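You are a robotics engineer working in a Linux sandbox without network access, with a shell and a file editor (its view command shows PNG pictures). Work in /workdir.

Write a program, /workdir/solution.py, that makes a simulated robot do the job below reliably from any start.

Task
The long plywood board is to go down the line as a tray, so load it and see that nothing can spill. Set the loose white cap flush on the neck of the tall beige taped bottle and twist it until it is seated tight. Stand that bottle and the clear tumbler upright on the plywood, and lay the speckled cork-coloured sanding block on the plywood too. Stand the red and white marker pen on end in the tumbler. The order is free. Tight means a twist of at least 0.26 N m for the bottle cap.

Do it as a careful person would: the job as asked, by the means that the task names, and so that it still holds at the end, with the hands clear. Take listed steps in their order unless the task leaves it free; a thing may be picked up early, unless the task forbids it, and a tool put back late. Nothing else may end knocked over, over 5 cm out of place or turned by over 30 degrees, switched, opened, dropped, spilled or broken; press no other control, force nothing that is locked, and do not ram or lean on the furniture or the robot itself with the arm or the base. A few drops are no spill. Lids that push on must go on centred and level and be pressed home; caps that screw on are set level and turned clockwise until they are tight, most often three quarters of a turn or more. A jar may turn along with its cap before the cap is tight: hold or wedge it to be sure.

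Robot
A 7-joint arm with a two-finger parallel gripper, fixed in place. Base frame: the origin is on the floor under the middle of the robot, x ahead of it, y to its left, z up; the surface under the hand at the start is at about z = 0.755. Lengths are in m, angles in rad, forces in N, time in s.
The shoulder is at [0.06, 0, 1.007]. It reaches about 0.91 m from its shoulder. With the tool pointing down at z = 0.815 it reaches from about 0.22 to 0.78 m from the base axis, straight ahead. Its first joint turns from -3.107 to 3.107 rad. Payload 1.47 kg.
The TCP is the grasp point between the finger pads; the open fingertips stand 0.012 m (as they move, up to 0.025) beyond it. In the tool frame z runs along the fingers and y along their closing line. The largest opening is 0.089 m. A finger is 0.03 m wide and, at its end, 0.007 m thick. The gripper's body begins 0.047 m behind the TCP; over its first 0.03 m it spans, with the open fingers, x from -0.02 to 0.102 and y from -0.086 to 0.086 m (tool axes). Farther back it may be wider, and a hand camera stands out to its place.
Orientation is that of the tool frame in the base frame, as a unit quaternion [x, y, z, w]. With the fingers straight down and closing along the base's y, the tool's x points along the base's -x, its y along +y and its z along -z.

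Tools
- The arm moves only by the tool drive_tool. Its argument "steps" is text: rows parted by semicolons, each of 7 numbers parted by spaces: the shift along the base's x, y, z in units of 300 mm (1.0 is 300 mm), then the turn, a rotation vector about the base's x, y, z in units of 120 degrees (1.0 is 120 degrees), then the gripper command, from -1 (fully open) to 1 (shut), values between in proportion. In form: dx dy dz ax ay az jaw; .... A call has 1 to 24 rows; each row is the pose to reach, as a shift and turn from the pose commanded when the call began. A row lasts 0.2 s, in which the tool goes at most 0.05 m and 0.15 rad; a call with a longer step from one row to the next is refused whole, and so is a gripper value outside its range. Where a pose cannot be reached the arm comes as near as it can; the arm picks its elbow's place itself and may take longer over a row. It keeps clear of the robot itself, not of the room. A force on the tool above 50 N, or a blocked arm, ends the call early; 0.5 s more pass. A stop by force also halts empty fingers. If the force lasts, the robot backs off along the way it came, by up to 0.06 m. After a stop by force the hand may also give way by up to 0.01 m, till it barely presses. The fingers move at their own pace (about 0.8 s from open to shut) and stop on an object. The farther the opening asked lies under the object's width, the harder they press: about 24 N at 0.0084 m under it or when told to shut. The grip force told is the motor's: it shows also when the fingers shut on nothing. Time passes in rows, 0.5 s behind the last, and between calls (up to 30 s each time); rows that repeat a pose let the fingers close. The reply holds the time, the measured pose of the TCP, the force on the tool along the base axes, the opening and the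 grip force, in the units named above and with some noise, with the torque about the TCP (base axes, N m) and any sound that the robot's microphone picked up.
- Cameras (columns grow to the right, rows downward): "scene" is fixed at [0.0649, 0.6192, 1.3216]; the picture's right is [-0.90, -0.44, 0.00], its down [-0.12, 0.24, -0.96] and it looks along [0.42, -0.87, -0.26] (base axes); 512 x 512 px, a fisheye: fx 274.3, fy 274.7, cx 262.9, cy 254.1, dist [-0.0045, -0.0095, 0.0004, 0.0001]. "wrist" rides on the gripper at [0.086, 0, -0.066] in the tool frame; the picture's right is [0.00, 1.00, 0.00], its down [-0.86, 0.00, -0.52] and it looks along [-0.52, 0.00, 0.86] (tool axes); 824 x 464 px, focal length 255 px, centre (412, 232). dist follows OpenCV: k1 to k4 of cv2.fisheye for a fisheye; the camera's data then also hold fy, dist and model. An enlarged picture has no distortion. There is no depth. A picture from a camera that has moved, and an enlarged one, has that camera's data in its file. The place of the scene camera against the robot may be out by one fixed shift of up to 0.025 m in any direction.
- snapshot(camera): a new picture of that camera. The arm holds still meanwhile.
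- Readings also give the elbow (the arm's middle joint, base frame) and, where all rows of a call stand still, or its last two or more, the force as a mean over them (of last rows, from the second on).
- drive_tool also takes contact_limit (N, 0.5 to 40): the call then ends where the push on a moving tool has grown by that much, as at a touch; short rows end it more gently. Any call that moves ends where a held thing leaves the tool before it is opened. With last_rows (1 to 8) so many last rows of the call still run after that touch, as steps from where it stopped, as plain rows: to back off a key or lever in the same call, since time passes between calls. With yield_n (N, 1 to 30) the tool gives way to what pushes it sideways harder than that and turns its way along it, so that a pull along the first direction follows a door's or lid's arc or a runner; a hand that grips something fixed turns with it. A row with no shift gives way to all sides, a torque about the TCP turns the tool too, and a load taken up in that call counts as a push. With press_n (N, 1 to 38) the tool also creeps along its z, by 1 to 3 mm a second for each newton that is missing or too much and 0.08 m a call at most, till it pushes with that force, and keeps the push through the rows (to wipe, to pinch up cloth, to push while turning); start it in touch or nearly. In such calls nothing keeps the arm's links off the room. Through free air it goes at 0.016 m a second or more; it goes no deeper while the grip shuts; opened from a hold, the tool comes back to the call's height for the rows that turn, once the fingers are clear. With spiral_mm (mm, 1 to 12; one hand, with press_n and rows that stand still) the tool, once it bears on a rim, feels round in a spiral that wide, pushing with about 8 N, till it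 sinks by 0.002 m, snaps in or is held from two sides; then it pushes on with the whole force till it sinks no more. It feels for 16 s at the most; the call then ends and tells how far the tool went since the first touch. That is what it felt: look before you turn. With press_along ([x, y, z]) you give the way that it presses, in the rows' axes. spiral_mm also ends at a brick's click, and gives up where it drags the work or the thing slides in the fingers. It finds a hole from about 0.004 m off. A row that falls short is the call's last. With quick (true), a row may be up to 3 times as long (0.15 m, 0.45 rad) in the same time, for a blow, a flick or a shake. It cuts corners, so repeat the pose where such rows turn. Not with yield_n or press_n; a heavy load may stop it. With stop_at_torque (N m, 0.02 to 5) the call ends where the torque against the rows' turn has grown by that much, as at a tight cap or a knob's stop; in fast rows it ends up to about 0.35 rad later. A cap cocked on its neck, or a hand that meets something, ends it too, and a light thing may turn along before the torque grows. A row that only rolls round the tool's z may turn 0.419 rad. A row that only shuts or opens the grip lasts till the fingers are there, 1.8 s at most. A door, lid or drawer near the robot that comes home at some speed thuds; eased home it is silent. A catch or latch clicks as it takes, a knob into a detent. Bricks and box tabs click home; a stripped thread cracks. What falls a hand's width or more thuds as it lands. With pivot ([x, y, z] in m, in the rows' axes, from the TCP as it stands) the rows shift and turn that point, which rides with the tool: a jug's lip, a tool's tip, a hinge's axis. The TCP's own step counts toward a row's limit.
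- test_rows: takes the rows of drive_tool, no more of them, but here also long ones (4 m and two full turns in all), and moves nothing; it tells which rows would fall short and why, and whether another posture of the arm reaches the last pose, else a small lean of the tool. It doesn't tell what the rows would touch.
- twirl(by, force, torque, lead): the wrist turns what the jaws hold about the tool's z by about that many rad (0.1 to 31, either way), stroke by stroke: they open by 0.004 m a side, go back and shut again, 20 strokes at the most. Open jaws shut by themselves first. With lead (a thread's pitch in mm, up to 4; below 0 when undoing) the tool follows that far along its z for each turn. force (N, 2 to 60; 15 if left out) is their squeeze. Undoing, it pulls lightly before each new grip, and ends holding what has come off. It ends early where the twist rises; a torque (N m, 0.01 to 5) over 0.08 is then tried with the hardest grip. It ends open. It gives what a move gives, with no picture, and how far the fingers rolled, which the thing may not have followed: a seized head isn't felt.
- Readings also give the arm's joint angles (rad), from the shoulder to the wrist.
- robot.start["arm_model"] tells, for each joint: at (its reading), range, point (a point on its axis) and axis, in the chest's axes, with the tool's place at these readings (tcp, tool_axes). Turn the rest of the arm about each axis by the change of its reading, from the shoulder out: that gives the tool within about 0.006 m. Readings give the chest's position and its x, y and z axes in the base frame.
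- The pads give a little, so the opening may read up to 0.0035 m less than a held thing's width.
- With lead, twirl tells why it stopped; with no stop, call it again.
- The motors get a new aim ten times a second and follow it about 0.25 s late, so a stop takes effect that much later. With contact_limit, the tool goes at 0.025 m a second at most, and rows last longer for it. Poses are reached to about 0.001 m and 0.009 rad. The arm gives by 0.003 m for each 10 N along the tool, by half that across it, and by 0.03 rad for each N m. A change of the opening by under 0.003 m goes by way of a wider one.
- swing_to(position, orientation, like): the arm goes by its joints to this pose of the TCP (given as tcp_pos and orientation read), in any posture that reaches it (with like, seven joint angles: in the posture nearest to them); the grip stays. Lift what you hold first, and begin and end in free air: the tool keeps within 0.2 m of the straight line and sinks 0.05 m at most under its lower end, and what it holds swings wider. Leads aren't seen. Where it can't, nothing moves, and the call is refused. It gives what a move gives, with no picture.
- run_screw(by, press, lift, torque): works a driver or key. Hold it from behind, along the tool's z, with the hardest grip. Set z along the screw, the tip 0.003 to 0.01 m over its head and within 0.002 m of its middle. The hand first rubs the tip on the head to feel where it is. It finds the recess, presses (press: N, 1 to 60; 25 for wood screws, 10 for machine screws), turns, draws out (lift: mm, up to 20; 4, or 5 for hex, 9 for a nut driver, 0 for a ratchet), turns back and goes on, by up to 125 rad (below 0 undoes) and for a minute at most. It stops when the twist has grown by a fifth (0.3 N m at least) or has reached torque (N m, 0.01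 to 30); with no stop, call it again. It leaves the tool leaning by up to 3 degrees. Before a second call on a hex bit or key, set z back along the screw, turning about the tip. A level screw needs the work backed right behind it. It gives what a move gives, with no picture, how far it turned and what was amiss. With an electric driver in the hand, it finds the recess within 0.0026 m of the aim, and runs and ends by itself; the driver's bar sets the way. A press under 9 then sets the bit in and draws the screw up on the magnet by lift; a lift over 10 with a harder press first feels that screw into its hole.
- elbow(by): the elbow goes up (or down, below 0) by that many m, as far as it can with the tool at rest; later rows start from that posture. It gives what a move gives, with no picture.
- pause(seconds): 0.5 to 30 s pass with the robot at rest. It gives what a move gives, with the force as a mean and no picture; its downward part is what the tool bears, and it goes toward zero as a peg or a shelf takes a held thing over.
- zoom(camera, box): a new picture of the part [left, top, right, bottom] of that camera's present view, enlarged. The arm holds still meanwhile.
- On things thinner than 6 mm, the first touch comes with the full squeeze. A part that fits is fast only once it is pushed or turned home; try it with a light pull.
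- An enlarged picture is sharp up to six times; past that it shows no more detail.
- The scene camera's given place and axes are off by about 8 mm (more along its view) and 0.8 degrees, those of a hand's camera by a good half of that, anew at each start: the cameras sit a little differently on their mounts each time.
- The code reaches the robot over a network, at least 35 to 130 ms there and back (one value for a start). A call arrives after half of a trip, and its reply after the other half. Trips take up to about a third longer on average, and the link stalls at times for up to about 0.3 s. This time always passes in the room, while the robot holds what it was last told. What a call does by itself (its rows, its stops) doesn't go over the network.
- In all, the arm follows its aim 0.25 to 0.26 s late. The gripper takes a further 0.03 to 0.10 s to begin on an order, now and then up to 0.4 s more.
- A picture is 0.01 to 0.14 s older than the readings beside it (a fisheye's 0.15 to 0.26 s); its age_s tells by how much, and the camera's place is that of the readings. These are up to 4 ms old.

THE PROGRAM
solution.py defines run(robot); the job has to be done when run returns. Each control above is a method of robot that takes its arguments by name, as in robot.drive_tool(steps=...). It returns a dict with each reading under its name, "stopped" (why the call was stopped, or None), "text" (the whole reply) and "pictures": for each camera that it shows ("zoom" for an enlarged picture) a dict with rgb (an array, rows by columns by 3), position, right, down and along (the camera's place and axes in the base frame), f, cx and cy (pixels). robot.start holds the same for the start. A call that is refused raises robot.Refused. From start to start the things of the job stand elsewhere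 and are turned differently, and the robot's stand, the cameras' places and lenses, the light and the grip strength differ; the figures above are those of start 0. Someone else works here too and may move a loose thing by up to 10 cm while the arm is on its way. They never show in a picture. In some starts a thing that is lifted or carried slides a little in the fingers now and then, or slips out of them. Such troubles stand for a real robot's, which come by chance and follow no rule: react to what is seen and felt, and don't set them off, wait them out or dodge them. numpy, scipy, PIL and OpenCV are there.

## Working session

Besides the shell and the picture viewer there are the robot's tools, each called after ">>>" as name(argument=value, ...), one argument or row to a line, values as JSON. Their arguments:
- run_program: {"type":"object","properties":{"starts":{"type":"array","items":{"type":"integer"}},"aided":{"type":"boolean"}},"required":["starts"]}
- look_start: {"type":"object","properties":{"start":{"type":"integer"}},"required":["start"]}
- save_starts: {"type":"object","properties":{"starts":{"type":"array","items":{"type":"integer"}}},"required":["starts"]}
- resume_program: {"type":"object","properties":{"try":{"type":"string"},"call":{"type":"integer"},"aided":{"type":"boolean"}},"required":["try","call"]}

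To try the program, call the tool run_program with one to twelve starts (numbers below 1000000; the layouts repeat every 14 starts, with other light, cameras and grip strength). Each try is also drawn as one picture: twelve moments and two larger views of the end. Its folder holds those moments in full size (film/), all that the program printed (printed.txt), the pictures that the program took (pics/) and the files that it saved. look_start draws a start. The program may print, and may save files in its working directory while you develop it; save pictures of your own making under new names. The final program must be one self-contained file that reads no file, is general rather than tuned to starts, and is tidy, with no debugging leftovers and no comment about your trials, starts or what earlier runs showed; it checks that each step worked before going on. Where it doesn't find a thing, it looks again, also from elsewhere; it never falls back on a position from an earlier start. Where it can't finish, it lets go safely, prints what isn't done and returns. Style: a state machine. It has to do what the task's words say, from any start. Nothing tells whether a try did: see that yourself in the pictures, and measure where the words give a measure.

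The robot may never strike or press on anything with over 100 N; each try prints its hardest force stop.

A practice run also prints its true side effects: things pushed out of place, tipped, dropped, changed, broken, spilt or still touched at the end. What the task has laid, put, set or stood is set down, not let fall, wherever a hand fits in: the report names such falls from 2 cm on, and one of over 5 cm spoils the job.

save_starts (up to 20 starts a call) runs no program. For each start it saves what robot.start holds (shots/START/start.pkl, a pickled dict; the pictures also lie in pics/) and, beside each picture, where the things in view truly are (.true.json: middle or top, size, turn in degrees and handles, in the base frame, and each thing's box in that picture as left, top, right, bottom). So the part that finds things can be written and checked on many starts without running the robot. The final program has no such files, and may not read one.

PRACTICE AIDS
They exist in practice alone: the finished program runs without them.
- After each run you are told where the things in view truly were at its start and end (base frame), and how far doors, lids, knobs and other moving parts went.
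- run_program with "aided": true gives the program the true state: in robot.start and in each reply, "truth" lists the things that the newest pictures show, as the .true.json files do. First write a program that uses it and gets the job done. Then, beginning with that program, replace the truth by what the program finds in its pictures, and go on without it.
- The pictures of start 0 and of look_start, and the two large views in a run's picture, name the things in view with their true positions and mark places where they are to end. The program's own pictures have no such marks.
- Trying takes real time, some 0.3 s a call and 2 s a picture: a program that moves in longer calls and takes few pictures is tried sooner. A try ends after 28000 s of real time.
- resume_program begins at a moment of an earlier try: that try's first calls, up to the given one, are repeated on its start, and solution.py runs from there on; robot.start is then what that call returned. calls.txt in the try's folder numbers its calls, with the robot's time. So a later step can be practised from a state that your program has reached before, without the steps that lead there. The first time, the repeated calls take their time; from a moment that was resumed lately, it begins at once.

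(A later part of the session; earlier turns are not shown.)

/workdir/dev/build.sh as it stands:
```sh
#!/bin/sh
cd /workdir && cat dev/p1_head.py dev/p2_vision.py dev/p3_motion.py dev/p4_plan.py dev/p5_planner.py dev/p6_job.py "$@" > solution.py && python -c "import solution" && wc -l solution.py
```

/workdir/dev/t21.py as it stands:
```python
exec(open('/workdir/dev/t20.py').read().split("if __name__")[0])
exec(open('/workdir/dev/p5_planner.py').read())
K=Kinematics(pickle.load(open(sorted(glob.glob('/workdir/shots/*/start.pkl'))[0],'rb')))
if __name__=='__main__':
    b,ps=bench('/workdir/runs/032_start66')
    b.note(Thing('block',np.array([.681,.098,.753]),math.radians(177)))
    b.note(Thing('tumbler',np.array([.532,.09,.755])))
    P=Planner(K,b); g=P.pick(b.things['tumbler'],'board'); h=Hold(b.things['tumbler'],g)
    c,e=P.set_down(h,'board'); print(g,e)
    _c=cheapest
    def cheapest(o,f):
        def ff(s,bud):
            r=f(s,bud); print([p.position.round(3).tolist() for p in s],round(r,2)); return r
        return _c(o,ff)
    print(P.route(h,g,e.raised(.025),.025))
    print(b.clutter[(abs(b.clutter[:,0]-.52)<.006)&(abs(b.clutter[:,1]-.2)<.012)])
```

```bash
cd /workdir && cat dev/p6_job.py; cat dev/log.py; cat dev/ev.sh
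```

```text
# ---------------------------------------------------------------------------------------------------------------
# The job
# ---------------------------------------------------------------------------------------------------------------

class State(enum.Enum):
    SURVEY = enum.auto()
    CHOOSE = enum.auto()
    PICK = enum.auto()
    DELIVER = enum.auto()
    CHECK = enum.auto()
    SCREW = enum.auto()
    TIGHTEN = enum.auto()
    INSPECT = enum.auto()
    RECOVER = enum.auto()
    RELEASE = enum.auto()
    END = enum.auto()


@dataclass(frozen=True)
class Chore:
    """A part of the job: the state it begins in, the thing it is about, where that goes, and what must come first."""
    name: str
    state: State
    kind: str = ""
    goal: str = ""
    needs: "Chore" = None


FIND_THINGS = Chore("find the board and the things for it", State.SURVEY)
LAY_BLOCK = Chore("lay the block on the board", State.PICK, "block", "board", FIND_THINGS)
STAND_TUMBLER = Chore("stand the tumbler on the board", State.PICK, "tumbler", "board", FIND_THINGS)
STAND_MARKER = Chore("stand the marker in the tumbler", State.PICK, "marker", "tumbler", STAND_TUMBLER)
BOTTLE_TO_BELT = Chore("stand the bottle on the belt", State.PICK, "bottle", "belt", FIND_THINGS)
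SET_CAP = Chore("set the cap on the bottle", State.PICK, "cap", "bottle", BOTTLE_TO_BELT)
SCREW_CAP = Chore("screw the cap down", State.SCREW, needs=SET_CAP)
TIGHTEN_CAP = Chore("twist the cap tight", State.TIGHTEN, needs=SCREW_CAP)
STAND_BOTTLE = Chore("stand the bottle on the board", State.PICK, "bottle", "board", BOTTLE_TO_BELT)
CHECK_LOAD = Chore("look over the loaded board", State.INSPECT, needs=FIND_THINGS)
CHORES = [FIND_THINGS, LAY_BLOCK, STAND_TUMBLER, STAND_MARKER, BOTTLE_TO_BELT, SET_CAP, SCREW_CAP, TIGHTEN_CAP,
          STAND_BOTTLE, CHECK_LOAD]
TURN_CAP = Chore("give the fallen cap a quarter turn", State.PICK, "cap", "belt")
ATTEMPTS = 12

# Survey views: bearing from the board's, distance from the shoulder, height, twist and elevation (degrees).
SURVEY_VIEWS = [(28, 0.42, 1.27, 0, 0), (14, 0.62, 1.23, 0, -20), (0, 0.62, 1.24, 0, 10), (10, 0.50, 1.24, -80, 0),
                (-25, 0.42, 1.27, 0, 0), (-25, 0.50, 1.24, 80, 0), (-38, 0.60, 1.23, 0, -20), (-55, 0.40, 1.27, 0, 0)]
CLOSE, AROUND = 0.012, 0.12
LEEWAY = {"board": 0.012, "block": 0.012, "marker": 0.012, "tumbler": 0.006, "cap": 0.005, "bottle": 0.005}
LIGHT_PUSH, FIRM_PUSH = 9.0, 37.0

# Twists in N m. The task asks for 0.26; to allow for noise, it takes two good readings or one that is ample.
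SEATED_TORQUE, GOOD_TORQUE, AMPLE_TORQUE = 0.18, 0.31, 0.38


class Job:
    """The state machine. Each state is the method of its name and returns the next state."""

    def __init__(self, robot):
        self.arm = Arm(robot)
        self.bench = Bench()
        self.planner = Planner(self.arm.kinematics, self.bench)
        self.done, self.attempts = set(), collections.Counter()
        self.chore = self.hold = None
        self.capped = False
        self.twists, self.alarms = [0.0], []

    def run(self):
        state, after_trouble = State.CHOOSE, {State.RECOVER: State.RELEASE, State.RELEASE: State.END}
        while state is not State.END:
            try:
                state = getattr(self, state.name.lower())()
            except Exception as trouble:
                print(f"{state.name}: {trouble}")
                log("TRACE", traceback.format_exc() if not isinstance(trouble, Trouble) else "")
                state = after_trouble.get(state, State.RECOVER)
        log("attempts", [self.attempts[c] for c in CHORES], "cpu", round(time.process_time()))
        for chore in CHORES:
            if chore not in self.done:
                print(f"Not done: {chore.name}.")

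    # The states.

    def survey(self):
        """Find the board, look over the bench around it, and find the other things and the clutter."""
        pictures = []
        for azimuth in (28, -5, 60):
            pictures.append(self.survey_view(math.radians(azimuth), 0.36, 1.27, 0, 25))
            foot, _, score = match(FROM_AFAR["board"], pictures, BENCH_MIDDLE, BENCH_HALF)[0]
            if score > FROM_AFAR["board"].enough:
                break
        else:
            raise Trouble("the board is not in sight")
        pictures += self.look_round(foot)
        if not self.arm.camera.calibrate(pictures):
            raise Trouble("the camera could not be calibrated")
        for kind, look in FROM_AFAR.items():
            foot, yaw, score = match(look, pictures, BENCH_MIDDLE, BENCH_HALF)[0]
            if score > look.enough or kind == "board":
                height = BOARD_TOP if kind == "board" else self.bench.support(foot)
                self.bench.note(Thing(kind, at_height(foot, height), yaw))
            if kind == "board":
                self.arm.camera.balance(self.bench.belt_colour(*self.bench.from_above(pictures)))
        self.bench.chart(pictures)
        self.done.add(FIND_THINGS)
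        return State.CHOOSE

    def choose(self):
        """Take up the first chore that is still open and can be done."""
        for chore in CHORES:
            if chore not in self.done and chore.needs in {None, *self.done} and self.attempts[chore] < ATTEMPTS:
                self.chore = chore
                self.attempts[chore] += 1
                return chore.state
        return State.END

    def pick(self):
        """Look at the thing, go down around it, make sure that it is still there, and grip it."""
        kind, goal = self.chore.kind, self.chore.goal
        if goal != "belt":
            self.locate(goal)
        if kind == "tumbler" and "bottle" in self.bench.things:
            self.locate("bottle")
        thing = self.locate(kind)
        if thing.awry:
            self.chore = TURN_CAP
        self.close_on(kind, self.planner.pick(thing, self.chore.goal), thing.grip)
        self.hold = Hold(self.bench.things[kind], self.arm.pose)
        return State.DELIVER

    def deliver(self):
        """Carry the held thing to its goal, look whether that is still there, and set the thing down."""
        goal = self.chore.goal
        if goal == "bottle":
            self.carry(self.planner.beside_bottle(self.hold))
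        for _ in range(4):
            _, pose = self.planner.set_down(self.hold, goal)
            if pose is None:
                raise Trouble(f"no place for the {self.chore.kind} is within reach")
            entry = pose.raised(ENTRIES.get(goal, self.hold.grip.clearance))
            self.carry(self.planner.lookout(self.hold, entry) if goal == "tumbler" else entry)
            if goal == "belt" or self.stays(goal):
                break
        else:
            raise Trouble(f"the {goal} does not stay in its place")
        if goal == "bottle":
            self.fit_cap()
        else:
            self.carry(entry)
            if goal == "tumbler" and self.marker_has_swung():
                raise Trouble("the marker has swung in the fingers")
            self.put_down(pose)
        self.let_go()
        return State.CHECK

    def check(self):
        """See that the chore's thing is where it belongs."""
        if not self.holds(self.chore):
            raise Trouble(f"the {self.chore.kind} is not where it belongs")
        self.done.add(self.chore)
        return State.CHOOSE

    def screw(self):
        """Grip the cap from straight above and run it down its thread under a light push."""
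        grip = GRIPS["cap"]
        self.close_on("bottle", self.over_cap(0.005 - CAP_HEIGHT + finger_reach(grip.width), 2.5), grip)
        self.arm.bear(LIGHT_PUSH)
        before = self.arm.position[2]
        torque = self.arm.roll(24, 0.22, press_n=LIGHT_PUSH, stop_at_torque=0.2)
        sunk = before - self.arm.position[2]
        log("sunk", round(sunk, 4), self.arm.reply["stopped"], torque)
        self.arm.bear(1.0)
        self.let_go()
        if sunk < 0.001 and torque < 0.06 and self.attempts[TIGHTEN_CAP] == 0:
            raise Trouble("the cap did not sink as it turned")
        self.done.add(SCREW_CAP)
        return State.CHOOSE

    def tighten(self):
        """Bear on the cap's top with the fingertips, so that the bottle cannot turn along, and twist it tight."""
        top = self.approach("bottle", self.over_cap(finger_reach(0.014), 1.0), GRIPS["cap"].opening)
        self.arm.set_jaws(0.014)
        if not self.arm.lower(top - 0.006 * UP, 3.0, 0.002):
            raise Trouble("the fingertips did not meet the cap")
        flush = self.arm.position[2] < top[2] + 0.0012
        log("cap top", (1000 * (self.arm.position - top)).round(1))
        self.arm.bear(FIRM_PUSH)
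        torque = 0.0
        for _ in range(8):
            felt = self.arm.roll(4, 0.04)
            log("twist", self.arm.force, self.arm.reply["ft_torque"])
            sliding, torque = torque > max(felt - 0.02, 0.15), max(torque, felt)
            self.twists.append(felt)
            if sliding or self.tight():
                break
        self.arm.bear(1.0)
        self.arm.rise(0.01)
        self.let_go()
        if not flush or max(self.twists) < SEATED_TORQUE:
            self.done.discard(SCREW_CAP)
            raise Trouble("the cap is not down on its seat")
        if self.tight():
            print(f"The cap took a twist of {max(self.twists):.2f} N m.")
            self.done.add(TIGHTEN_CAP)
        return State.CHOOSE

    def inspect(self):
        """Look at the loaded board once more, and open again any chore whose result has not lasted."""
        undone = {chore for chore in (LAY_BLOCK, STAND_TUMBLER, STAND_MARKER, STAND_BOTTLE)
                  if chore in self.done and not self.holds(chore)}
        self.done -= undone
        if not undone:
            self.done.add(CHECK_LOAD)
        return State.CHOOSE

    def recover(self):
        """Put back whatever is still in the hand, open it and rise."""
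        if self.gripping():
            self.carry(self.hold.grasp.raised(self.hold.grip.clearance))
            self.put_down(self.hold.grasp)
        self.let_go()
        return State.CHOOSE

    def release(self):
        """With no way back, lower what is held where it is until it rests, and let it go there."""
        if self.gripping():
            self.arm.lower(at_height(self.arm.position, BELT_TOP), 3.0)
        self.let_go()
        return State.CHOOSE

    # Looking.

    def survey_view(self, azimuth, distance, height, twist, elevation):
        place = at_height(self.arm.kinematics.shoulder, height) + distance * heading(azimuth)
        self.arm.swing(camera_pose(place, azimuth + math.radians(twist), math.radians(elevation)))
        return self.arm.snapshot()

    def look_round(self, board):
        pictures = []
        for offset, *view in SURVEY_VIEWS:
            with contextlib.suppress(Trouble):
                pictures.append(self.survey_view(self.arm.kinematics.outward(board) + math.radians(offset), *view))
        return pictures

    def spot(self, kind, guess, yaw=None):
        """Look for a thing from where the hand is: closely at a guess, else around it and at what fits best there."""
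        names = {"cap": ["cap", "cap on its side"], "bottle": ["capped bottle" if self.capped else "bottle"]}
        looks = {name: FROM_NEAR[name] for name in names.get(kind, [kind])}
        height, radius = max((look.layers[0][0], look.radius) for look in looks.values())
        hidden = [self.hold.outline(self.arm.pose)] if self.hold else []
        if kind == "board":
            hidden += [shape(thing) for thing in self.bench.things.values() if thing.kind != "board"]
        for half, hint in ((CLOSE, yaw), (AROUND, None), (CLOSE, None)):
            picture = self.arm.zoom(guess + height * UP, half + radius + 0.01).without(hidden)
            found = {name: recognise(look, picture, guess, half, self.bench.support, hint)
                     for name, look in looks.items()}
            name = max(found, key=lambda name: found[name][2] - looks[name].enough)
            foot, yaw, score = found[name]
            log(f"spot {name} {foot.round(4)} yaw {math.degrees(yaw):.0f} score {score:.2f} off {1000 * apart(foot, guess):.1f} {half}")
            if half == AROUND:
                guess = foot
            elif score > looks[name].enough and apart(foot, guess) < CLOSE and not self.bench.taken(kind, foot):
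                return self.cap_as_seen(name, picture, foot, yaw) if kind == "cap" else Thing(kind, foot, yaw)
        return None

    def cap_as_seen(self, name, picture, foot, yaw):
        """How the cap lies. On its side, its yaw is that of its top, which is taken to face as it was left."""
        if name == "cap":
            return Thing("cap", foot, 0.0, "upturned cap" if hollow_side_up(picture, foot) else "")
        left = self.bench.things.get("cap", Thing("cap", foot)).yaw
        return Thing("cap", foot, yaw + math.pi * (math.cos(yaw - left) < 0), name)

    def guesses(self, kind):
        """Where to look for a thing: where it was last, and then wherever a new survey suggests."""
        if kind in self.bench.things:
            yield self.bench.things[kind].foot
        pictures = self.look_round(self.bench.things["board"].foot)
        for foot, _, _ in match(FROM_AFAR[kind], pictures, BENCH_MIDDLE, BENCH_HALF, count=3):
            yield foot

    def locate(self, kind):
        """Find a thing and measure its place from overhead."""
        for guess in self.guesses(kind):
            for side in range(2):
                thing = self.view(kind, guess, side)
                if thing and apart(thing.foot, guess) > 0.02:
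                    thing = self.view(kind, thing.foot, side)
                if thing:
                    self.bench.note(thing)
                    return thing
        raise Trouble(f"the {kind} is not to be found")

    def view(self, kind, guess, side):
        pose = next(itertools.islice(self.planner.views(guess), side, None), None)
        if pose is None:
            return None
        self.arm.swing(pose)
        return self.spot(kind, guess)

    def stays(self, kind):
        """Note where a thing is seen now, and tell whether that is still about where it was taken to be.

        The block and a cap that lies awry are hard to measure from near, so their places from overhead are kept.
        """
        known = self.bench.things[kind]
        thing = known if known.awry else self.spot(kind, known.foot, known.yaw)
        if thing is None:
            raise Trouble(f"the {kind} is no longer in sight")
        unmoved = apart(thing.foot, known.foot) < LEEWAY[kind] and abs(math.sin(thing.yaw - known.yaw)) < 0.1
        self.bench.note(known if unmoved and kind == "block" else thing)
        return unmoved

    def verify(self, kind):
        """Make sure from near that a thing is in its place, unless looks from overhead have twice belied an alarm."""
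        foot = self.bench.things[kind].foot
        if sum(apart(foot, alarm) < 0.005 for alarm in self.alarms) < 2:
            self.alarms.append(foot)
            if not self.stays(kind):
                raise Trouble(f"the {kind} is not where it was")
            self.alarms.pop()

    def marker_has_swung(self):
        """Whether the board shows through where the held marker's lower end should hide it."""
        pose = self.arm.pose
        place = pose.position + pose.axes @ self.hold.anchor + 0.006 * heading(pose.azimuth)
        picture = self.arm.zoom(place, 0.05)
        log("wood", picture.read(wood(picture.colours, 0), level_grid(place, 0.004, 0.001).reshape(-1, 3)).mean())
        return picture.read(wood(picture.colours, 0), level_grid(place, 0.004, 0.001).reshape(-1, 3)).mean() > 0.5

    def holds(self, chore):
        """Whether the result of a chore is seen to be there."""
        if chore is STAND_MARKER:
            tumbler, pictures = self.bench.things["tumbler"], []
            for pose in self.planner.views(tumbler.foot):
                self.arm.swing(pose)
                pictures.append(self.arm.zoom(tumbler.foot + 0.07 * UP, 0.12))
                if any(marker_stands([other, pictures[-1]], tumbler) for other in pictures[:-1]):
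                    return True
            return False
        if chore is SET_CAP:
            self.capped = self.view("bottle", self.bench.things["bottle"].foot, 0) is not None
            return self.capped
        thing = self.locate(chore.kind)
        if chore.goal == "board":
            self.stays("board")
            return inside_board(self.bench.things["board"], shape(thing)).min() > -0.007
        return self.bench.inside_belt(thing.foot) > BOTTLE_RADIUS

    # Handling.

    def gripping(self):
        return self.hold is not None and abs(self.arm.opening - self.hold.grip.width) < 0.008

    def tight(self):
        return max(self.twists) > AMPLE_TORQUE or sum(twist > GOOD_TORQUE for twist in self.twists) >= 2

    def over_cap(self, height, twist):
        """The upright pose at a height over the top of the seated cap."""
        foot = self.locate("bottle").foot
        return Pose(foot + (CAPPED_HEIGHT + height) * UP, self.arm.kinematics.outward(foot) + twist)

    def approach(self, kind, pose, opening):
        """Hover over a pose at a thing and look whether that is still there. Gives the pose's corrected place."""
        self.arm.swing(self.planner.high_over(pose))
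        self.arm.set_jaws(opening)
        self.arm.move(pose.raised(HOVER))
        expected = self.bench.things[kind].foot
        self.verify(kind)
        return pose.position + self.bench.things[kind].foot - expected

    def close_on(self, kind, grasp, grip):
        """Come down around a thing, look again if it is round, and shut the fingers. A failed grasp is remembered.

        Beside a thing that lies at the belt's edge, the fingertips may meet the ledge; they grip just above it then.
        """
        self.planner.failed.append(grasp)
        if self.arm.lower(self.approach(kind, grasp, grip.opening), 4.0, 0.004):
            if self.arm.position[2] - finger_reach(grip.opening) > LEDGE_TOP + 0.005:
                raise Trouble(f"the hand touched something on its way to the {kind}")
            log("touched the bench", self.arm.position)
            self.arm.rise(finger_reach(grip.width) - finger_reach(grip.opening) + 0.0005)
        if not FROM_NEAR[kind].period and grasp.tilt >= 0:
            self.verify(kind)
        self.arm.set_jaws(0.0)
        log("grasp", kind, np.degrees([self.arm.kinematics.twist(self.arm.pose), self.arm.pose.tilt]).round(), self.arm.opening, self.arm.reply["grip_force"], self.arm.reply["joint angles"])
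        if abs(self.arm.opening - grip.width) > 0.005:
            raise Trouble(f"the fingers did not close on the {kind}")
        self.planner.failed.pop()

    def carry(self, end):
        start = self.arm.pose
        if apart(start.position, end.position) < 0.02 and start.position[2] > end.position[2] - 0.01:
            stops = [end]
        else:
            lift = max(LEDGE_TOP + self.hold.grip.clearance - self.hold.outline(start)[:, 2].min(), 0.0)
            stops = self.planner.route(self.hold, start, end, lift)
        log("route", [(stop.position.round(3).tolist(), round(float(self.arm.kinematics.twist(stop)), 1)) for stop in stops])
        for stop in stops:
            self.arm.move(stop, 0.03)
            if not self.gripping():
                raise Trouble(f"the {self.hold.thing.kind} slipped out of the fingers")
        log("", self.arm.reply["joint angles"])

    def put_down(self, pose):
        """Lower the held thing until it is felt to stand; that may be early if it has slid in the fingers."""
        touched = self.arm.lower(pose.position - 0.01 * UP, 3.0, 0.0025)
        log("put down", touched, round(1000 * (self.arm.position[2] - pose.position[2]), 1), self.arm.force, self.arm.opening)
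        if not touched or self.arm.position[2] - pose.position[2] > self.hold.grip.clearance + 0.005:
            raise Trouble(f"the {self.chore.kind} did not come to rest where it should")

    def fit_cap(self):
        """Lower the cap onto the neck. Each time that it meets the rim, lift it and try the likeliest place left."""
        seat = self.hold.pose_for(self.planner.spots("cap", "bottle")[0][1], self.arm.pose.azimuth)
        offsets = level_grid(STILL, 0.005, 0.00025).reshape(-1, 3)
        along, across = (offsets @ heading(seat.azimuth + angle) for angle in (0.0, math.pi / 2))
        likelihood = 1 / (1 + (along / 0.0012) ** 2 + (across / 0.0008) ** 2)
        rim = seat.position[2] + CAP_ENTRY
        for _ in range(16):
            touched = self.arm.lower(seat.position + offsets[likelihood.argmax()] - 0.008 * UP, 3.0, 0.0012)
            log("fit cap", touched, (1000 * offsets[likelihood.argmax()]).round(1), (1000 * (self.arm.position - seat.position)).round(1))
            if not touched:
                break
            if self.arm.position[2] < rim - 0.006:
                return
            rim = max(rim, self.arm.position[2])
            distances = np.linalg.norm((seat.position + offsets - self.arm.position)[:, :2], axis=1)
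            likelihood *= 1 - 0.85 * np.exp(-(distances / 0.001) ** 2)
            self.arm.drive([((CAP_ENTRY + 0.006) * row / 4 * UP, STILL) for row in range(1, 5)])
        raise Trouble("the cap did not go onto the neck")

    def let_go(self):
        """Open the fingers where they are, and rise clear of the bench."""
        if self.hold:
            thing = self.hold.left_at(self.arm.pose)
            if self.gripping() and self.chore is STAND_MARKER and thing.foot[2] > LEDGE_TOP + 0.005:
                self.bench.things.pop("marker")
                thing = replace(self.bench.things["tumbler"], kind="standing marker")
            if self.gripping() and self.chore is SET_CAP and thing.foot[2] > LEDGE_TOP + 0.1:
                self.bench.things.pop("cap")
                self.capped = True
            else:
                foot = at_height(thing.foot, self.bench.support(thing.foot))
                self.bench.things[thing.kind] = replace(thing, foot=foot)
            self.hold = None
        self.arm.set_jaws(min(self.arm.opening + 0.022, FULL_OPENING))
        if self.arm.position[2] < SAFE_HEIGHT - 0.01:
            self.retreat()
        self.arm.set_jaws(FULL_OPENING)

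    def retreat(self):
        """Rise straight up, and where the arm's posture does not allow more of that, toward the shoulder."""
        self.arm.rise(0.04)
        for inward in (0.0, 0.12):
            pose = self.arm.pose.shifted(-inward * heading(self.arm.kinematics.outward(self.arm.position)))
            with contextlib.suppress(Trouble):
                self.arm.move(self.planner.high_over(pose))
                return
        if self.arm.position[2] < SAFE_HEIGHT - 0.06:
            raise Trouble("the arm cannot rise clear of the bench")


def run(robot):
    Job(robot).run()


import time, traceback
np.set_printoptions(precision=4, suppress=True, linewidth=200)
_lines = []
_print = print
def log(*a):
    if a and a != ("TRACE", ""): _lines.append('  ' + ' '.join(str(x) for x in a))
def print(*a):
    _lines.append(' '.join(str(x) for x in a)); _print(*a)
_run = run
def run(robot):
    try:
        _run(robot)
    finally:
        open('log.txt', 'w').write('\n'.join(_lines) + '\n')
#!/bin/sh
# short view of the logs of a run
for d in /workdir/runs/$1_start*; do echo "== $d"; grep -E "^[A-Z]|^  short|attempts|TRACE" $d/log.txt | cut -c1-${2:-130}; echo "  pecks $(grep -c 'fit cap' $d/log.txt) puts $(grep 'put down' $d/log.txt | awk '{printf "%s ", $4}') twists $(grep 'twist \[' $d/log.txt | awk '{printf "%s ", $NF}')"; done
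```

```bash
cd /workdir && dev/build.sh dev/log.py && cat dev/t32.py
```

```text
1600 solution.py
# Monte Carlo: plan picks for things dropped along their routes
exec(open('/workdir/dev/t21.py').read().split("\nif __name__")[0])
log=lambda *a:0
kind=sys.argv[1]; N=int(sys.argv[2]); rng=np.random.default_rng(int(sys.argv[3]) if len(sys.argv)>3 else 0)
dirs=['041_start%d'%s for s in range(98,108)]+['038_start%d'%s for s in (94,95,96,97)]
def feasible(a,c):
    j=K.solve(a)
    for p in K.between(a,c,np.linspace(0,1,12)[1:]):
        j=K.solve(p,j) if j is not None else None
        if j is None: return False
    return True
stats=collections.Counter()
for d in dirs:
    f=f'/tmp/bench_{d}.pkl'
    if os.path.exists(f): b0=pickle.load(open(f,'rb'))
    else: b0,ps=bench('/workdir/runs/'+d); pickle.dump(b0,open(f,'wb'))
    P=Planner(K,b0); goal={'marker':'tumbler','cap':'bottle'}.get(kind,'board')
    order=[('block','board'),('tumbler','board'),('marker',''),('bottle','belt'),('cap','')]
    for k,g_ in order:
        if k==kind and k!='bottle': break
        if k=='marker': b0.things.pop('marker'); b0.things['standing marker']=replace(b0.things['tumbler'],kind='standing marker'); continue
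        if k=='cap': b0.things.pop('cap'); break
        g=P.pick(b0.things[k],g_); h=Hold(b0.things[k],g); b0.things[k]=h.left_at(P.set_down(h,g_)[1])
    start=b0.things[kind]; g=P.pick(start,goal); end=Hold(start,g).left_at(P.set_down(Hold(start,g),goal)[1])
    for i in range(N):
        b=copy.deepcopy(b0); P=Planner(K,b)
        for _ in range(100):
            s=rng.uniform(0,1); sd={'marker':0.04,'cap':0.04}.get(kind,0.01)
            foot=start.foot+s*(end.foot-start.foot)+rng.normal(0,sd,3)
            if i%4==0: foot=start.foot+rng.uniform(0.03,0.1)*heading(rng.uniform(0,7))
            t=Thing(kind,at_height(foot,b.support(foot)),rng.uniform(-math.pi,math.pi) if kind in('marker','cap') else start.yaw+s*wrap(end.yaw-start.yaw),rng.choice(['','upturned cap','cap on its side']) if kind=='cap' else '')
            if b.inside_belt(foot)>-0.16 and all(tree.query(shape(t))[0].min()>0.008 for tree,_,_ in P.obstacles(kind)): break
        b.note(t); why='ok'; gl='belt' if t.awry else goal
        try:
            g=P.pick(t,gl); c=P.crowding([g,g.raised(HOVER)],t.grip.opening,P.obstacles(kind),99)
            hi=P.high_over(g); h=Hold(t,g); c2,e=P.set_down(h,gl); en=e.raised(ENTRIES.get(gl,t.grip.clearance))
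            if not feasible(hi,g.raised(HOVER)): why='descent'
            if not feasible(e,P.high_over(e)): why='retreat'
            if gl=='tumbler': en=P.lookout(h,en)
            if gl=='bottle': en=P.beside_bottle(h)
            P.route(h,g,en,max(LEDGE_TOP+t.grip.clearance-t.foot[2],0))
            if c>1.5: why='crowded %.1f'%c
            elif why=='ok' and hi.tilt!=g.tilt: stats['tilted']+=1
        except Trouble as x: why=str(x)
        stats[why.split(' 1')[0][:7] if 'crowded' in why else why]+=1
        if why!='ok': print(d[-3:],why,t.awry,t.foot.round(2),'r %.2f'%apart(t.foot,K.shoulder),'tw %.0f'%math.degrees(wrap(t.yaw-K.outward(t.foot))),flush=True)
print(stats)
```

>>> run_program(
  starts=[108,109,110,111,112,113,114,115,116,117],
)

```text
start 108: the program ran to its end; ended at 579 s after 343 calls; force stops 0; side effects: none; picture: runs/042_start108/film.png
truly, at the start (base frame, m): taped bottle middle [0.411, -0.268, 0.881], turned -68.0 degrees; sanding block middle [0.523, 0.392, 0.77], turned -101.0 degrees; long plywood offcut middle [0.683, 0.208, 0.75], turned -180.0 degrees; tumbler middle [0.533, 0.089, 0.801], turned -91.0 degrees; marker pen middle [0.52, 0.549, 0.764], turned 102.0 degrees; ink pad middle [0.475, 0.244, 0.763], turned 90.0 degrees
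truly, at the end (base frame, m): taped bottle middle [0.678, 0.096, 0.879], turned -80.0 degrees; sanding block middle [0.684, 0.318, 0.768], turned -176.0 degrees; long plywood offcut middle [0.683, 0.208, 0.75], turned -180.0 degrees; tumbler middle [0.683, 0.207, 0.799], turned -83.0 degrees; marker pen middle [0.7, 0.214, 0.829], turned -159.0 degrees; bottle cap middle [0.678, 0.096, 1.002], turned 141.0 degrees; ink pad middle [0.475, 0.244, 0.763], turned 90.0 degrees
truly, parts that move: pliers handle turns from 0 (shut) to 30 (open) degrees: 0 at the start, 0 to 0 on the way, 0 at the end
PICK: the hand touched something on its way to the marker
The cap took a twist of 0.37 N m.

start 109: the program ran to its end; ended at 512 s after 303 calls; force stops 0; side effects: none; picture: runs/042_start109/film.png
truly, at the start (base frame, m): taped bottle middle [0.374, -0.237, 0.881], turned 138.0 degrees; sanding block middle [0.387, 0.221, 0.77], turned -82.0 degrees; long plywood offcut middle [0.746, 0.097, 0.75], turned 179.0 degrees; tumbler middle [0.228, -0.069, 0.801], turned 5.0 degrees; marker pen middle [0.397, 0.377, 0.764], turned 94.0 degrees
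truly, at the end (base frame, m): taped bottle middle [0.746, -0.01, 0.879], turned 110.0 degrees; sanding block middle [0.748, 0.208, 0.768], turned 174.0 degrees; long plywood offcut middle [0.746, 0.097, 0.75], turned 179.0 degrees; tumbler middle [0.747, 0.1, 0.799], turned 169.0 degrees; marker pen middle [0.758, 0.102, 0.825], turned 12.0 degrees; bottle cap middle [0.746, -0.01, 1.001], turned 153.0 degrees
truly, parts that move: pliers handle turns from 0 (shut) to 30 (open) degrees: 0 at the start, 0 to 0 on the way, 0 at the end
The cap took a twist of 0.43 N m.

start 110: the program ran to its end; ended at 541 s after 326 calls; force stops 0; side effects: none; picture: runs/042_start110/film.png
truly, at the start (base frame, m): taped bottle middle [0.324, -0.368, 0.881], turned -29.0 degrees; sanding block middle [0.355, 0.183, 0.77], turned 98.0 degrees; long plywood offcut middle [0.741, 0.022, 0.75], turned 163.0 degrees; tumbler middle [0.223, -0.128, 0.801], turned -169.0 degrees; marker pen middle [0.37, 0.343, 0.764], turned 102.0 degrees; ink pad middle [0.325, 0.038, 0.763], turned 90.0 degrees; shoe hammer middle [0.245, 0.247, 0.767], turned 94.0 degrees
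truly, at the end (base frame, m): taped bottle middle [0.71, -0.083, 0.879], turned -41.0 degrees; sanding block middle [0.772, 0.126, 0.768], turned 167.0 degrees; long plywood offcut middle [0.741, 0.022, 0.75], turned 163.0 degrees; tumbler middle [0.739, 0.022, 0.799], turned 94.0 degrees; marker pen middle [0.751, 0.019, 0.825], turned -1.0 degrees; bottle cap middle [0.71, -0.083, 1.001], turned 156.0 degrees
truly, parts that move: pliers handle turns from 0 (shut) to 30 (open) degrees: 0 at the start, 0 to 0 on the way, 0 at the end
The cap took a twist of 0.40 N m.

start 111: the program ran to its end; ended at 450 s after 280 calls; force stops 0; side effects: none; picture: runs/042_start111/film.png
truly, at the start (base frame, m): taped bottle middle [0.468, 0.064, 0.881], turned -50.0 degrees; sanding block middle [0.189, 0.455, 0.77], turned 143.0 degrees; long plywood offcut middle [0.593, 0.469, 0.75], turned 54.0 degrees; tumbler middle [0.424, 0.24, 0.801], turned -23.0 degrees; marker pen middle [0.086, 0.578, 0.764], turned 147.0 degrees; bottle cap middle [0.433, 0.133, 0.763], turned 135.0 degrees
truly, at the end (base frame, m): taped bottle middle [0.684, 0.403, 0.879], turned -83.0 degrees; sanding block middle [0.507, 0.535, 0.768], turned 50.0 degrees; long plywood offcut middle [0.593, 0.469, 0.75], turned 54.0 degrees; tumbler middle [0.593, 0.468, 0.799], turned -15.0 degrees; marker pen middle [0.604, 0.474, 0.825], turned 40.0 degrees; bottle cap middle [0.684, 0.403, 1.002], turned -172.0 degrees
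truly, parts that move: pliers handle turns from 0 (shut) to 30 (open) degrees: 0 at the start, 0 to 0 on the way, 0 at the end
The cap took a twist of 0.38 N m.

start 112: the program ran to its end; ended at 522 s after 319 calls; force stops 0; side effects: none; picture: runs/042_start112/film.png
truly, at the start (base frame, m): taped bottle middle [0.515, 0.113, 0.881], turned -154.0 degrees; sanding block middle [0.142, 0.501, 0.77], turned 143.0 degrees; long plywood offcut middle [0.619, 0.521, 0.75], turned -123.0 degrees; tumbler middle [0.281, 0.231, 0.801], turned 92.0 degrees; marker pen middle [0.063, 0.612, 0.764], turned 95.0 degrees
truly, at the end (base frame, m): taped bottle middle [0.706, 0.467, 0.879], turned -160.0 degrees; sanding block middle [0.526, 0.58, 0.768], turned 51.0 degrees; long plywood offcut middle [0.619, 0.521, 0.75], turned -123.0 degrees; tumbler middle [0.618, 0.52, 0.799], turned -168.0 degrees; marker pen middle [0.628, 0.526, 0.825], turned 41.0 degrees; bottle cap middle [0.706, 0.467, 1.002], turned -149.0 degrees
truly, parts that move: pliers handle turns from 0 (shut) to 30 (open) degrees: 0 at the start, 0 to 0 on the way, 0 at the end
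PICK: the block is not where it was
The cap took a twist of 0.37 N m.

start 113: the program ran to its end; ended at 531 s after 329 calls; force stops 0; side effects: none; picture: runs/042_start113/film.png
truly, at the start (base frame, m): taped bottle middle [0.525, 0.03, 0.881], turned -51.0 degrees; sanding block middle [0.219, 0.495, 0.77], turned 143.0 degrees; long plywood offcut middle [0.431, 0.529, 0.75], turned -128.0 degrees; tumbler middle [0.407, 0.244, 0.801], turned 130.0 degrees; marker pen middle [0.117, 0.619, 0.764], turned 147.0 degrees; bottle cap middle [0.463, 0.173, 0.763], turned 135.0 degrees
truly, at the end (base frame, m): taped bottle middle [0.52, 0.459, 0.879], turned -69.0 degrees; sanding block middle [0.346, 0.598, 0.768], turned 53.0 degrees; long plywood offcut middle [0.431, 0.529, 0.75], turned -128.0 degrees; tumbler middle [0.432, 0.529, 0.799], turned 150.0 degrees; marker pen middle [0.444, 0.543, 0.829], turned 55.0 degrees; bottle cap middle [0.52, 0.459, 1.002], turned -168.0 degrees; ink pad middle [0.301, 0.371, 0.763], turned 135.0 degrees
truly, parts that move: pliers handle turns from 0 (shut) to 30 (open) degrees: 0 at the start, 0 to 0 on the way, 0 at the end
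DELIVER: a move was stopped: stopped in row 11: the held thing left the tool; the commanded pose is now the measured one
The cap took a twist of 0.46 N m.

start 114: the program ran to its end; ended at 1060 s after 738 calls; force stops 0; side effects: none; picture: runs/042_start114/film.png
truly, at the start (base frame, m): taped bottle middle [0.549, 0.277, 0.881], turned -88.0 degrees; sanding block middle [0.255, 0.558, 0.77], turned 139.0 degrees; long plywood offcut middle [0.578, 0.619, 0.75], turned -117.0 degrees; tumbler middle [0.371, 0.283, 0.801], turned -141.0 degrees; marker pen middle [0.153, 0.653, 0.764], turned 147.0 degrees
truly, at the end (base frame, m): taped bottle middle [0.673, 0.573, 0.879], turned -134.0 degrees; sanding block middle [0.477, 0.668, 0.768], turned 58.0 degrees; long plywood offcut middle [0.578, 0.619, 0.75], turned -117.0 degrees; tumbler middle [0.572, 0.617, 0.799], turned -133.0 degrees; marker pen middle [0.583, 0.63, 0.828], turned -132.0 degrees; bottle cap middle [0.673, 0.573, 1.002], turned -168.0 degrees
truly, parts that move: pliers handle turns from 0 (shut) to 30 (open) degrees: 0 at the start, 0 to 0 on the way, 0 at the end
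PICK: the tumbler is not where it was
DELIVER: a move was stopped: stopped in row 14: the held thing left the tool; the commanded pose is now the measured one
PICK: the tumbler is no longer in sight
PICK: the tumbler is not to be found
PICK: the tumbler is no longer in sight
PICK: the arm fell short of its aim
PICK: the tumbler is not to be found
PICK: the tumbler is not to be found
The cap took a twist of 0.34 N m.

start 115: the program ran to its end; ended at 498 s after 291 calls; force stops 0; side effects: none; picture: runs/042_start115/film.png
truly, at the start (base frame, m): taped bottle middle [0.374, -0.358, 0.881], turned 32.0 degrees; sanding block middle [0.48, 0.138, 0.77], turned 89.0 degrees; long plywood offcut middle [0.832, 0.008, 0.75], turned -165.0 degrees; tumbler middle [0.427, -0.158, 0.801], turned -48.0 degrees; marker pen middle [0.47, 0.311, 0.764], turned 102.0 degrees; shoe hammer middle [0.345, 0.215, 0.767], turned 94.0 degrees; rubber stamp middle [0.45, 0.421, 0.794], turned 95.0 degrees
truly, at the end (base frame, m): taped bottle middle [0.862, -0.098, 0.879], turned 29.0 degrees; sanding block middle [0.802, 0.115, 0.768], turned 9.0 degrees; long plywood offcut middle [0.832, 0.008, 0.75], turned -165.0 degrees; tumbler middle [0.832, 0.009, 0.799], turned 34.0 degrees; marker pen middle [0.851, 0.012, 0.829], turned 1.0 degrees; bottle cap middle [0.862, -0.098, 1.002], turned 174.0 degrees
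truly, parts that move: pliers handle turns from 0 (shut) to 30 (open) degrees: 0 at the start, 0 to 0 on the way, 0 at the end
The cap took a twist of 0.43 N m.

start 116: the program ran to its end; ended at 598 s after 347 calls; force stops 0; side effects: none; picture: runs/042_start116/film.png
truly, at the start (base frame, m): taped bottle middle [0.526, 0.106, 0.881], turned -14.0 degrees; sanding block middle [0.201, 0.443, 0.77], turned 143.0 degrees; long plywood offcut middle [0.351, 0.547, 0.75], turned -139.0 degrees; tumbler middle [0.388, 0.203, 0.801], turned -126.0 degrees; marker pen middle [0.098, 0.566, 0.764], turned 147.0 degrees; ink pad middle [0.282, 0.319, 0.763], turned 135.0 degrees; bottle cap middle [0.445, 0.121, 0.763], turned 135.0 degrees
truly, at the end (base frame, m): taped bottle middle [0.429, 0.457, 0.879], turned -35.0 degrees; sanding block middle [0.28, 0.63, 0.768], turned 117.0 degrees; long plywood offcut middle [0.351, 0.547, 0.75], turned -139.0 degrees; tumbler middle [0.359, 0.537, 0.799], turned -93.0 degrees; marker pen middle [0.368, 0.552, 0.828], turned -120.0 degrees; bottle cap middle [0.429, 0.457, 1.002], turned -157.0 degrees; ink pad middle [0.282, 0.319, 0.763], turned 135.0 degrees
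truly, parts that move: pliers handle turns from 0 (shut) to 30 (open) degrees: 0 at the start, 0 to 0 on the way, 0 at the end
DELIVER: the tumbler slipped out of the fingers
PICK: the marker is no longer in sight
DELIVER: the bottle slipped out of the fingers
The cap took a twist of 0.37 N m.

start 117: the program ran to its end; ended at 689 s after 430 calls; force stops 0; side effects: none; picture: runs/042_start117/film.png
truly, at the start (base frame, m): taped bottle middle [0.274, -0.277, 0.881], turned -68.0 degrees; sanding block middle [0.355, 0.21, 0.77], turned 98.0 degrees; long plywood offcut middle [0.754, -0.039, 0.75], turned -171.0 degrees; tumbler middle [0.359, -0.073, 0.801], turned -167.0 degrees; marker pen middle [0.37, 0.37, 0.764], turned 102.0 degrees; ink pad middle [0.325, 0.065, 0.763], turned 90.0 degrees; bottle cap middle [0.3, -0.19, 0.763], turned 90.0 degrees
truly, at the end (base frame, m): taped bottle middle [0.771, -0.147, 0.879], turned -80.0 degrees; sanding block middle [0.737, 0.071, 0.768], turned 6.0 degrees; long plywood offcut middle [0.754, -0.039, 0.75], turned -171.0 degrees; tumbler middle [0.745, -0.039, 0.799], turned -157.0 degrees; marker pen middle [0.757, -0.041, 0.824], turned -4.0 degrees; bottle cap middle [0.771, -0.147, 1.002], turned -70.0 degrees
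truly, parts that move: pliers handle turns from 0 (shut) to 30 (open) degrees: 0 at the start, 0 to 0 on the way, 0 at the end
DELIVER: a move was stopped: stopped in row 19: the held thing left the tool; the commanded pose is now the measured one
SCREW: the bottle is no longer in sight
SCREW: the bottle is no longer in sight
SCREW: the cap did not sink as it turned
SCREW: the bottle is no longer in sight
SCREW: the bottle is no longer in sight
TIGHTEN: the cap is not down on its seat
The cap took a twist of 0.42 N m.
```

```bash
cd /workdir && cut -c1-190 runs/042_start114/log.txt | sed -n 1,95p
```

```text
  spot board [0.5759 0.6186 0.753 ] yaw 153 score 0.98 off 0.9 0.012
  spot block [0.2536 0.5578 0.755 ] yaw 139 score 0.98 off 1.1 0.012
  spot block [0.2531 0.5579 0.755 ] yaw 139 score 0.95 off 0.5 0.012
  grasp block [69. 25.] 0.0619 22.5 [1.073, 0.586, 0.049, 1.838, 0.642, 0.705, -1.81]
  route [([0.258, 0.554, 0.81], 1.2), ([0.475, 0.664, 0.81], 0.0), ([0.475, 0.664, 0.808], 0.0)]
   [1.267, 1.082, -0.443, 1.07, 0.579, 0.654, -0.276]
  spot board [0.5755 0.6194 0.753 ] yaw 153 score 0.99 off 0.9 0.012
  route [([0.475, 0.664, 0.808], 0.0)]
   [1.272, 1.077, -0.443, 1.086, 0.581, 0.637, -0.281]
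  put down True 0.1 [ 0.1 -0.2  0.9] 0.0619
  spot block [0.4722 0.6617 0.753 ] yaw 60 score 0.83 off 9.1 0.012
  spot board [0.5759 0.6186 0.753 ] yaw 153 score 0.98 off 0.9 0.012
  spot board [0.5761 0.6184 0.753 ] yaw 153 score 0.99 off 0.3 0.012
  spot bottle [0.547  0.2768 0.755 ] yaw 0 score 0.81 off 1.1 0.012
  spot tumbler [0.3688 0.2825 0.755 ] yaw 0 score 0.94 off 0.8 0.012
  spot tumbler [0.3595 0.2886 0.755 ] yaw 0 score 0.08 off 11.2 0.012
  spot tumbler [0.3971 0.228  0.755 ] yaw 0 score 0.80 off 61.4 0.12
  spot tumbler [0.3972 0.2281 0.755 ] yaw 0 score 0.84 off 0.2 0.012
PICK: the tumbler is not where it was
  spot board [0.5757 0.6187 0.753 ] yaw 153 score 0.98 off 0.5 0.012
  spot bottle [0.5471 0.276  0.755 ] yaw 0 score 0.77 off 0.8 0.012
  spot tumbler [0.3966 0.2274 0.755 ] yaw 0 score 0.94 off 1.0 0.012
  spot tumbler [0.3972 0.2277 0.755 ] yaw 0 score 0.89 off 0.7 0.012
  spot tumbler [0.3974 0.2277 0.755 ] yaw 0 score 0.84 off 0.3 0.012
  grasp tumbler [-57.  35.] 0.0795 22.5 [0.602, -0.023, 0.182, 2.583, -1.094, 0.635, 2.117]
  route [([0.397, 0.228, 0.869], -1.0), ([0.576, 0.618, 0.869], 0.0), ([0.576, 0.618, 0.867], 0.0)]
  stop: stopped in row 14: the held thing left the tool; the commanded pose is now the measured one
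DELIVER: a move was stopped: stopped in row 14: the held thing left the tool; the commanded pose is now the measured one
  spot board [0.5759 0.6184 0.753 ] yaw 153 score 0.99 off 0.4 0.012
  spot bottle [0.547  0.2772 0.755 ] yaw 0 score 0.86 off 1.2 0.012
  spot tumbler [0.5093 0.42   0.747 ] yaw 0 score 0.12 off 21.5 0.012
  spot tumbler [0.4694 0.4609 0.747 ] yaw 0 score 0.34 off 37.9 0.12
  spot tumbler [0.4692 0.4614 0.747 ] yaw 0 score 0.45 off 0.5 0.012
  spot tumbler [0.4694 0.4609 0.747 ] yaw 0 score 0.43 off 0.5 0.012
  spot tumbler [0.4662 0.459  0.747 ] yaw 0 score 0.49 off 3.8 0.012
  spot tumbler [0.4655 0.4585 0.747 ] yaw 0 score 0.41 off 0.8 0.012
  spot tumbler [0.4491 0.4411 0.747 ] yaw 0 score 0.24 off 24.8 0.12
  spot tumbler [0.4495 0.4409 0.747 ] yaw 0 score 0.25 off 0.5 0.012
PICK: the tumbler is no longer in sight
  spot board [0.5757 0.6185 0.753 ] yaw 153 score 0.98 off 0.2 0.012
  spot bottle [0.5472 0.2763 0.755 ] yaw 0 score 0.80 off 0.9 0.012
  spot tumbler [0.4693 0.4613 0.747 ] yaw 0 score 0.41 off 3.9 0.012
  spot tumbler [0.4694 0.4615 0.747 ] yaw 0 score 0.35 off 4.1 0.12
  spot tumbler [0.4694 0.4612 0.747 ] yaw 0 score 0.43 off 0.3 0.012
  spot tumbler [0.4664 0.4592 0.747 ] yaw 0 score 0.29 off 0.3 0.012
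  spot tumbler [0.3451 0.4471 0.755 ] yaw 0 score 0.27 off 121.6 0.12
  spot tumbler [0.3453 0.4471 0.755 ] yaw 0 score 0.27 off 0.2 0.012
  spot tumbler [0.4696 0.4611 0.747 ] yaw 0 score 0.42 off 4.0 0.012
  spot tumbler [0.3813 0.4479 0.755 ] yaw 0 score 0.27 off 85.5 0.12
  spot tumbler [0.3812 0.4478 0.755 ] yaw 0 score 0.28 off 0.2 0.012
  spot tumbler [0.4664 0.459  0.747 ] yaw 0 score 0.28 off 0.6 0.012
  spot tumbler [0.3457 0.4473 0.755 ] yaw 0 score 0.26 off 120.9 0.12
  spot tumbler [0.3453 0.4469 0.755 ] yaw 0 score 0.27 off 0.6 0.012
  spot tumbler [ 0.0571 -0.0078  0.755 ] yaw 0 score 0.05 off 30.9 0.012
  spot tumbler [0.0581 0.0568 0.755 ] yaw 0 score 0.18 off 48.2 0.12
  spot tumbler [0.0569 0.0571 0.755 ] yaw 0 score 0.20 off 1.2 0.012
  spot tumbler [ 0.7518 -0.1163  0.755 ] yaw 0 score 0.20 off 17.4 0.012
  spot tumbler [ 0.7521 -0.1162  0.755 ] yaw 0 score 0.19 off 17.3 0.12
  spot tumbler [ 0.7518 -0.1165  0.755 ] yaw 0 score 0.20 off 0.4 0.012
  spot tumbler [ 0.7534 -0.0993  0.755 ] yaw 0 score 0.27 off 0.3 0.012
  spot tumbler [ 0.7537 -0.0995  0.755 ] yaw 0 score 0.26 off 0.6 0.12
  spot tumbler [ 0.7535 -0.0993  0.755 ] yaw 0 score 0.26 off 0.3 0.012
PICK: the tumbler is not to be found
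  spot board [0.576  0.6185 0.753 ] yaw 153 score 0.99 off 0.3 0.012
  spot bottle [0.5467 0.2769 0.755 ] yaw 0 score 0.83 off 0.8 0.012
  spot tumbler [0.4693 0.461  0.747 ] yaw 0 score 0.43 off 3.7 0.012
  spot tumbler [0.4662 0.459  0.747 ] yaw 0 score 0.49 off 3.7 0.012
  spot tumbler [0.4657 0.459  0.747 ] yaw 0 score 0.42 off 0.5 0.012
  spot tumbler [0.4657 0.4591 0.747 ] yaw 0 score 0.41 off 0.5 0.12
  spot tumbler [0.4657 0.459  0.747 ] yaw 0 score 0.42 off 0.1 0.012
PICK: the tumbler is no longer in sight
  spot board [0.5756 0.6189 0.753 ] yaw 153 score 0.99 off 0.5 0.012
  spot bottle [0.5472 0.2771 0.755 ] yaw 0 score 0.86 off 0.5 0.012
  spot tumbler [0.4694 0.4611 0.747 ] yaw 0 score 0.41 off 3.8 0.012
  spot tumbler [0.3866 0.426  0.755 ] yaw 0 score 0.25 off 86.2 0.12
  spot tumbler [0.3866 0.4266 0.755 ] yaw 0 score 0.26 off 0.6 0.012
  spot tumbler [0.4659 0.459  0.747 ] yaw 0 score 0.29 off 0.3 0.012
  spot tumbler [0.3454 0.4473 0.755 ] yaw 0 score 0.27 off 121.4 0.12
  spot tumbler [0.345  0.4469 0.755 ] yaw 0 score 0.27 off 0.5 0.012
  spot tumbler [0.4692 0.461  0.747 ] yaw 0 score 0.42 off 4.1 0.012
  spot tumbler [0.381  0.4472 0.755 ] yaw 0 score 0.27 off 85.5 0.12
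  spot tumbler [0.3807 0.4474 0.755 ] yaw 0 score 0.27 off 0.4 0.012
  spot tumbler [0.4666 0.4593 0.747 ] yaw 0 score 0.28 off 1.0 0.012
  spot tumbler [0.3457 0.4471 0.755 ] yaw 0 score 0.27 off 120.6 0.12
  spot tumbler [0.3454 0.4468 0.755 ] yaw 0 score 0.27 off 0.5 0.012
  spot tumbler [ 0.0572 -0.0059  0.755 ] yaw 0 score 0.05 off 29.6 0.012
  spot tumbler [0.0503 0.0568 0.755 ] yaw 0 score 0.17 off 50.3 0.12
  spot tumbler [0.0521 0.0562 0.755 ] yaw 0 score 0.19 off 1.9 0.012
  spot tumbler [0.1564 0.0274 0.755 ] yaw 0 score 0.07 off 3.9 0.012
  spot tumbler [ 0.0863 -0.0201  0.755 ] yaw 0 score 0.18 off 88.6 0.12
  spot tumbler [ 0.0916 -0.0126  0.755 ] yaw 0 score 0.22 off 9.1 0.012
  swing refused [ 2.2729 -0.592   0.0982  2.2303 -0.2335  2.3099  2.7542] [-1.953, -1.391, -0.206, 2.402, 0.339, 2.452, -2.016]
  lagging [ 0.0559 -0.0489  0.0037]
  short Pose(position=array([0.0221, 0.1061, 1.1168]), azimuth=-0.5073621487215214, tilt=0.8498899831583786) [0.0781 0.0571 1.1205] [-2.525, -1.299, -0.501, 2.318, 0.072, 2.534, -2.171] cloc
tcp_pos: [0.0781, 0.0571, 1.1205]
```

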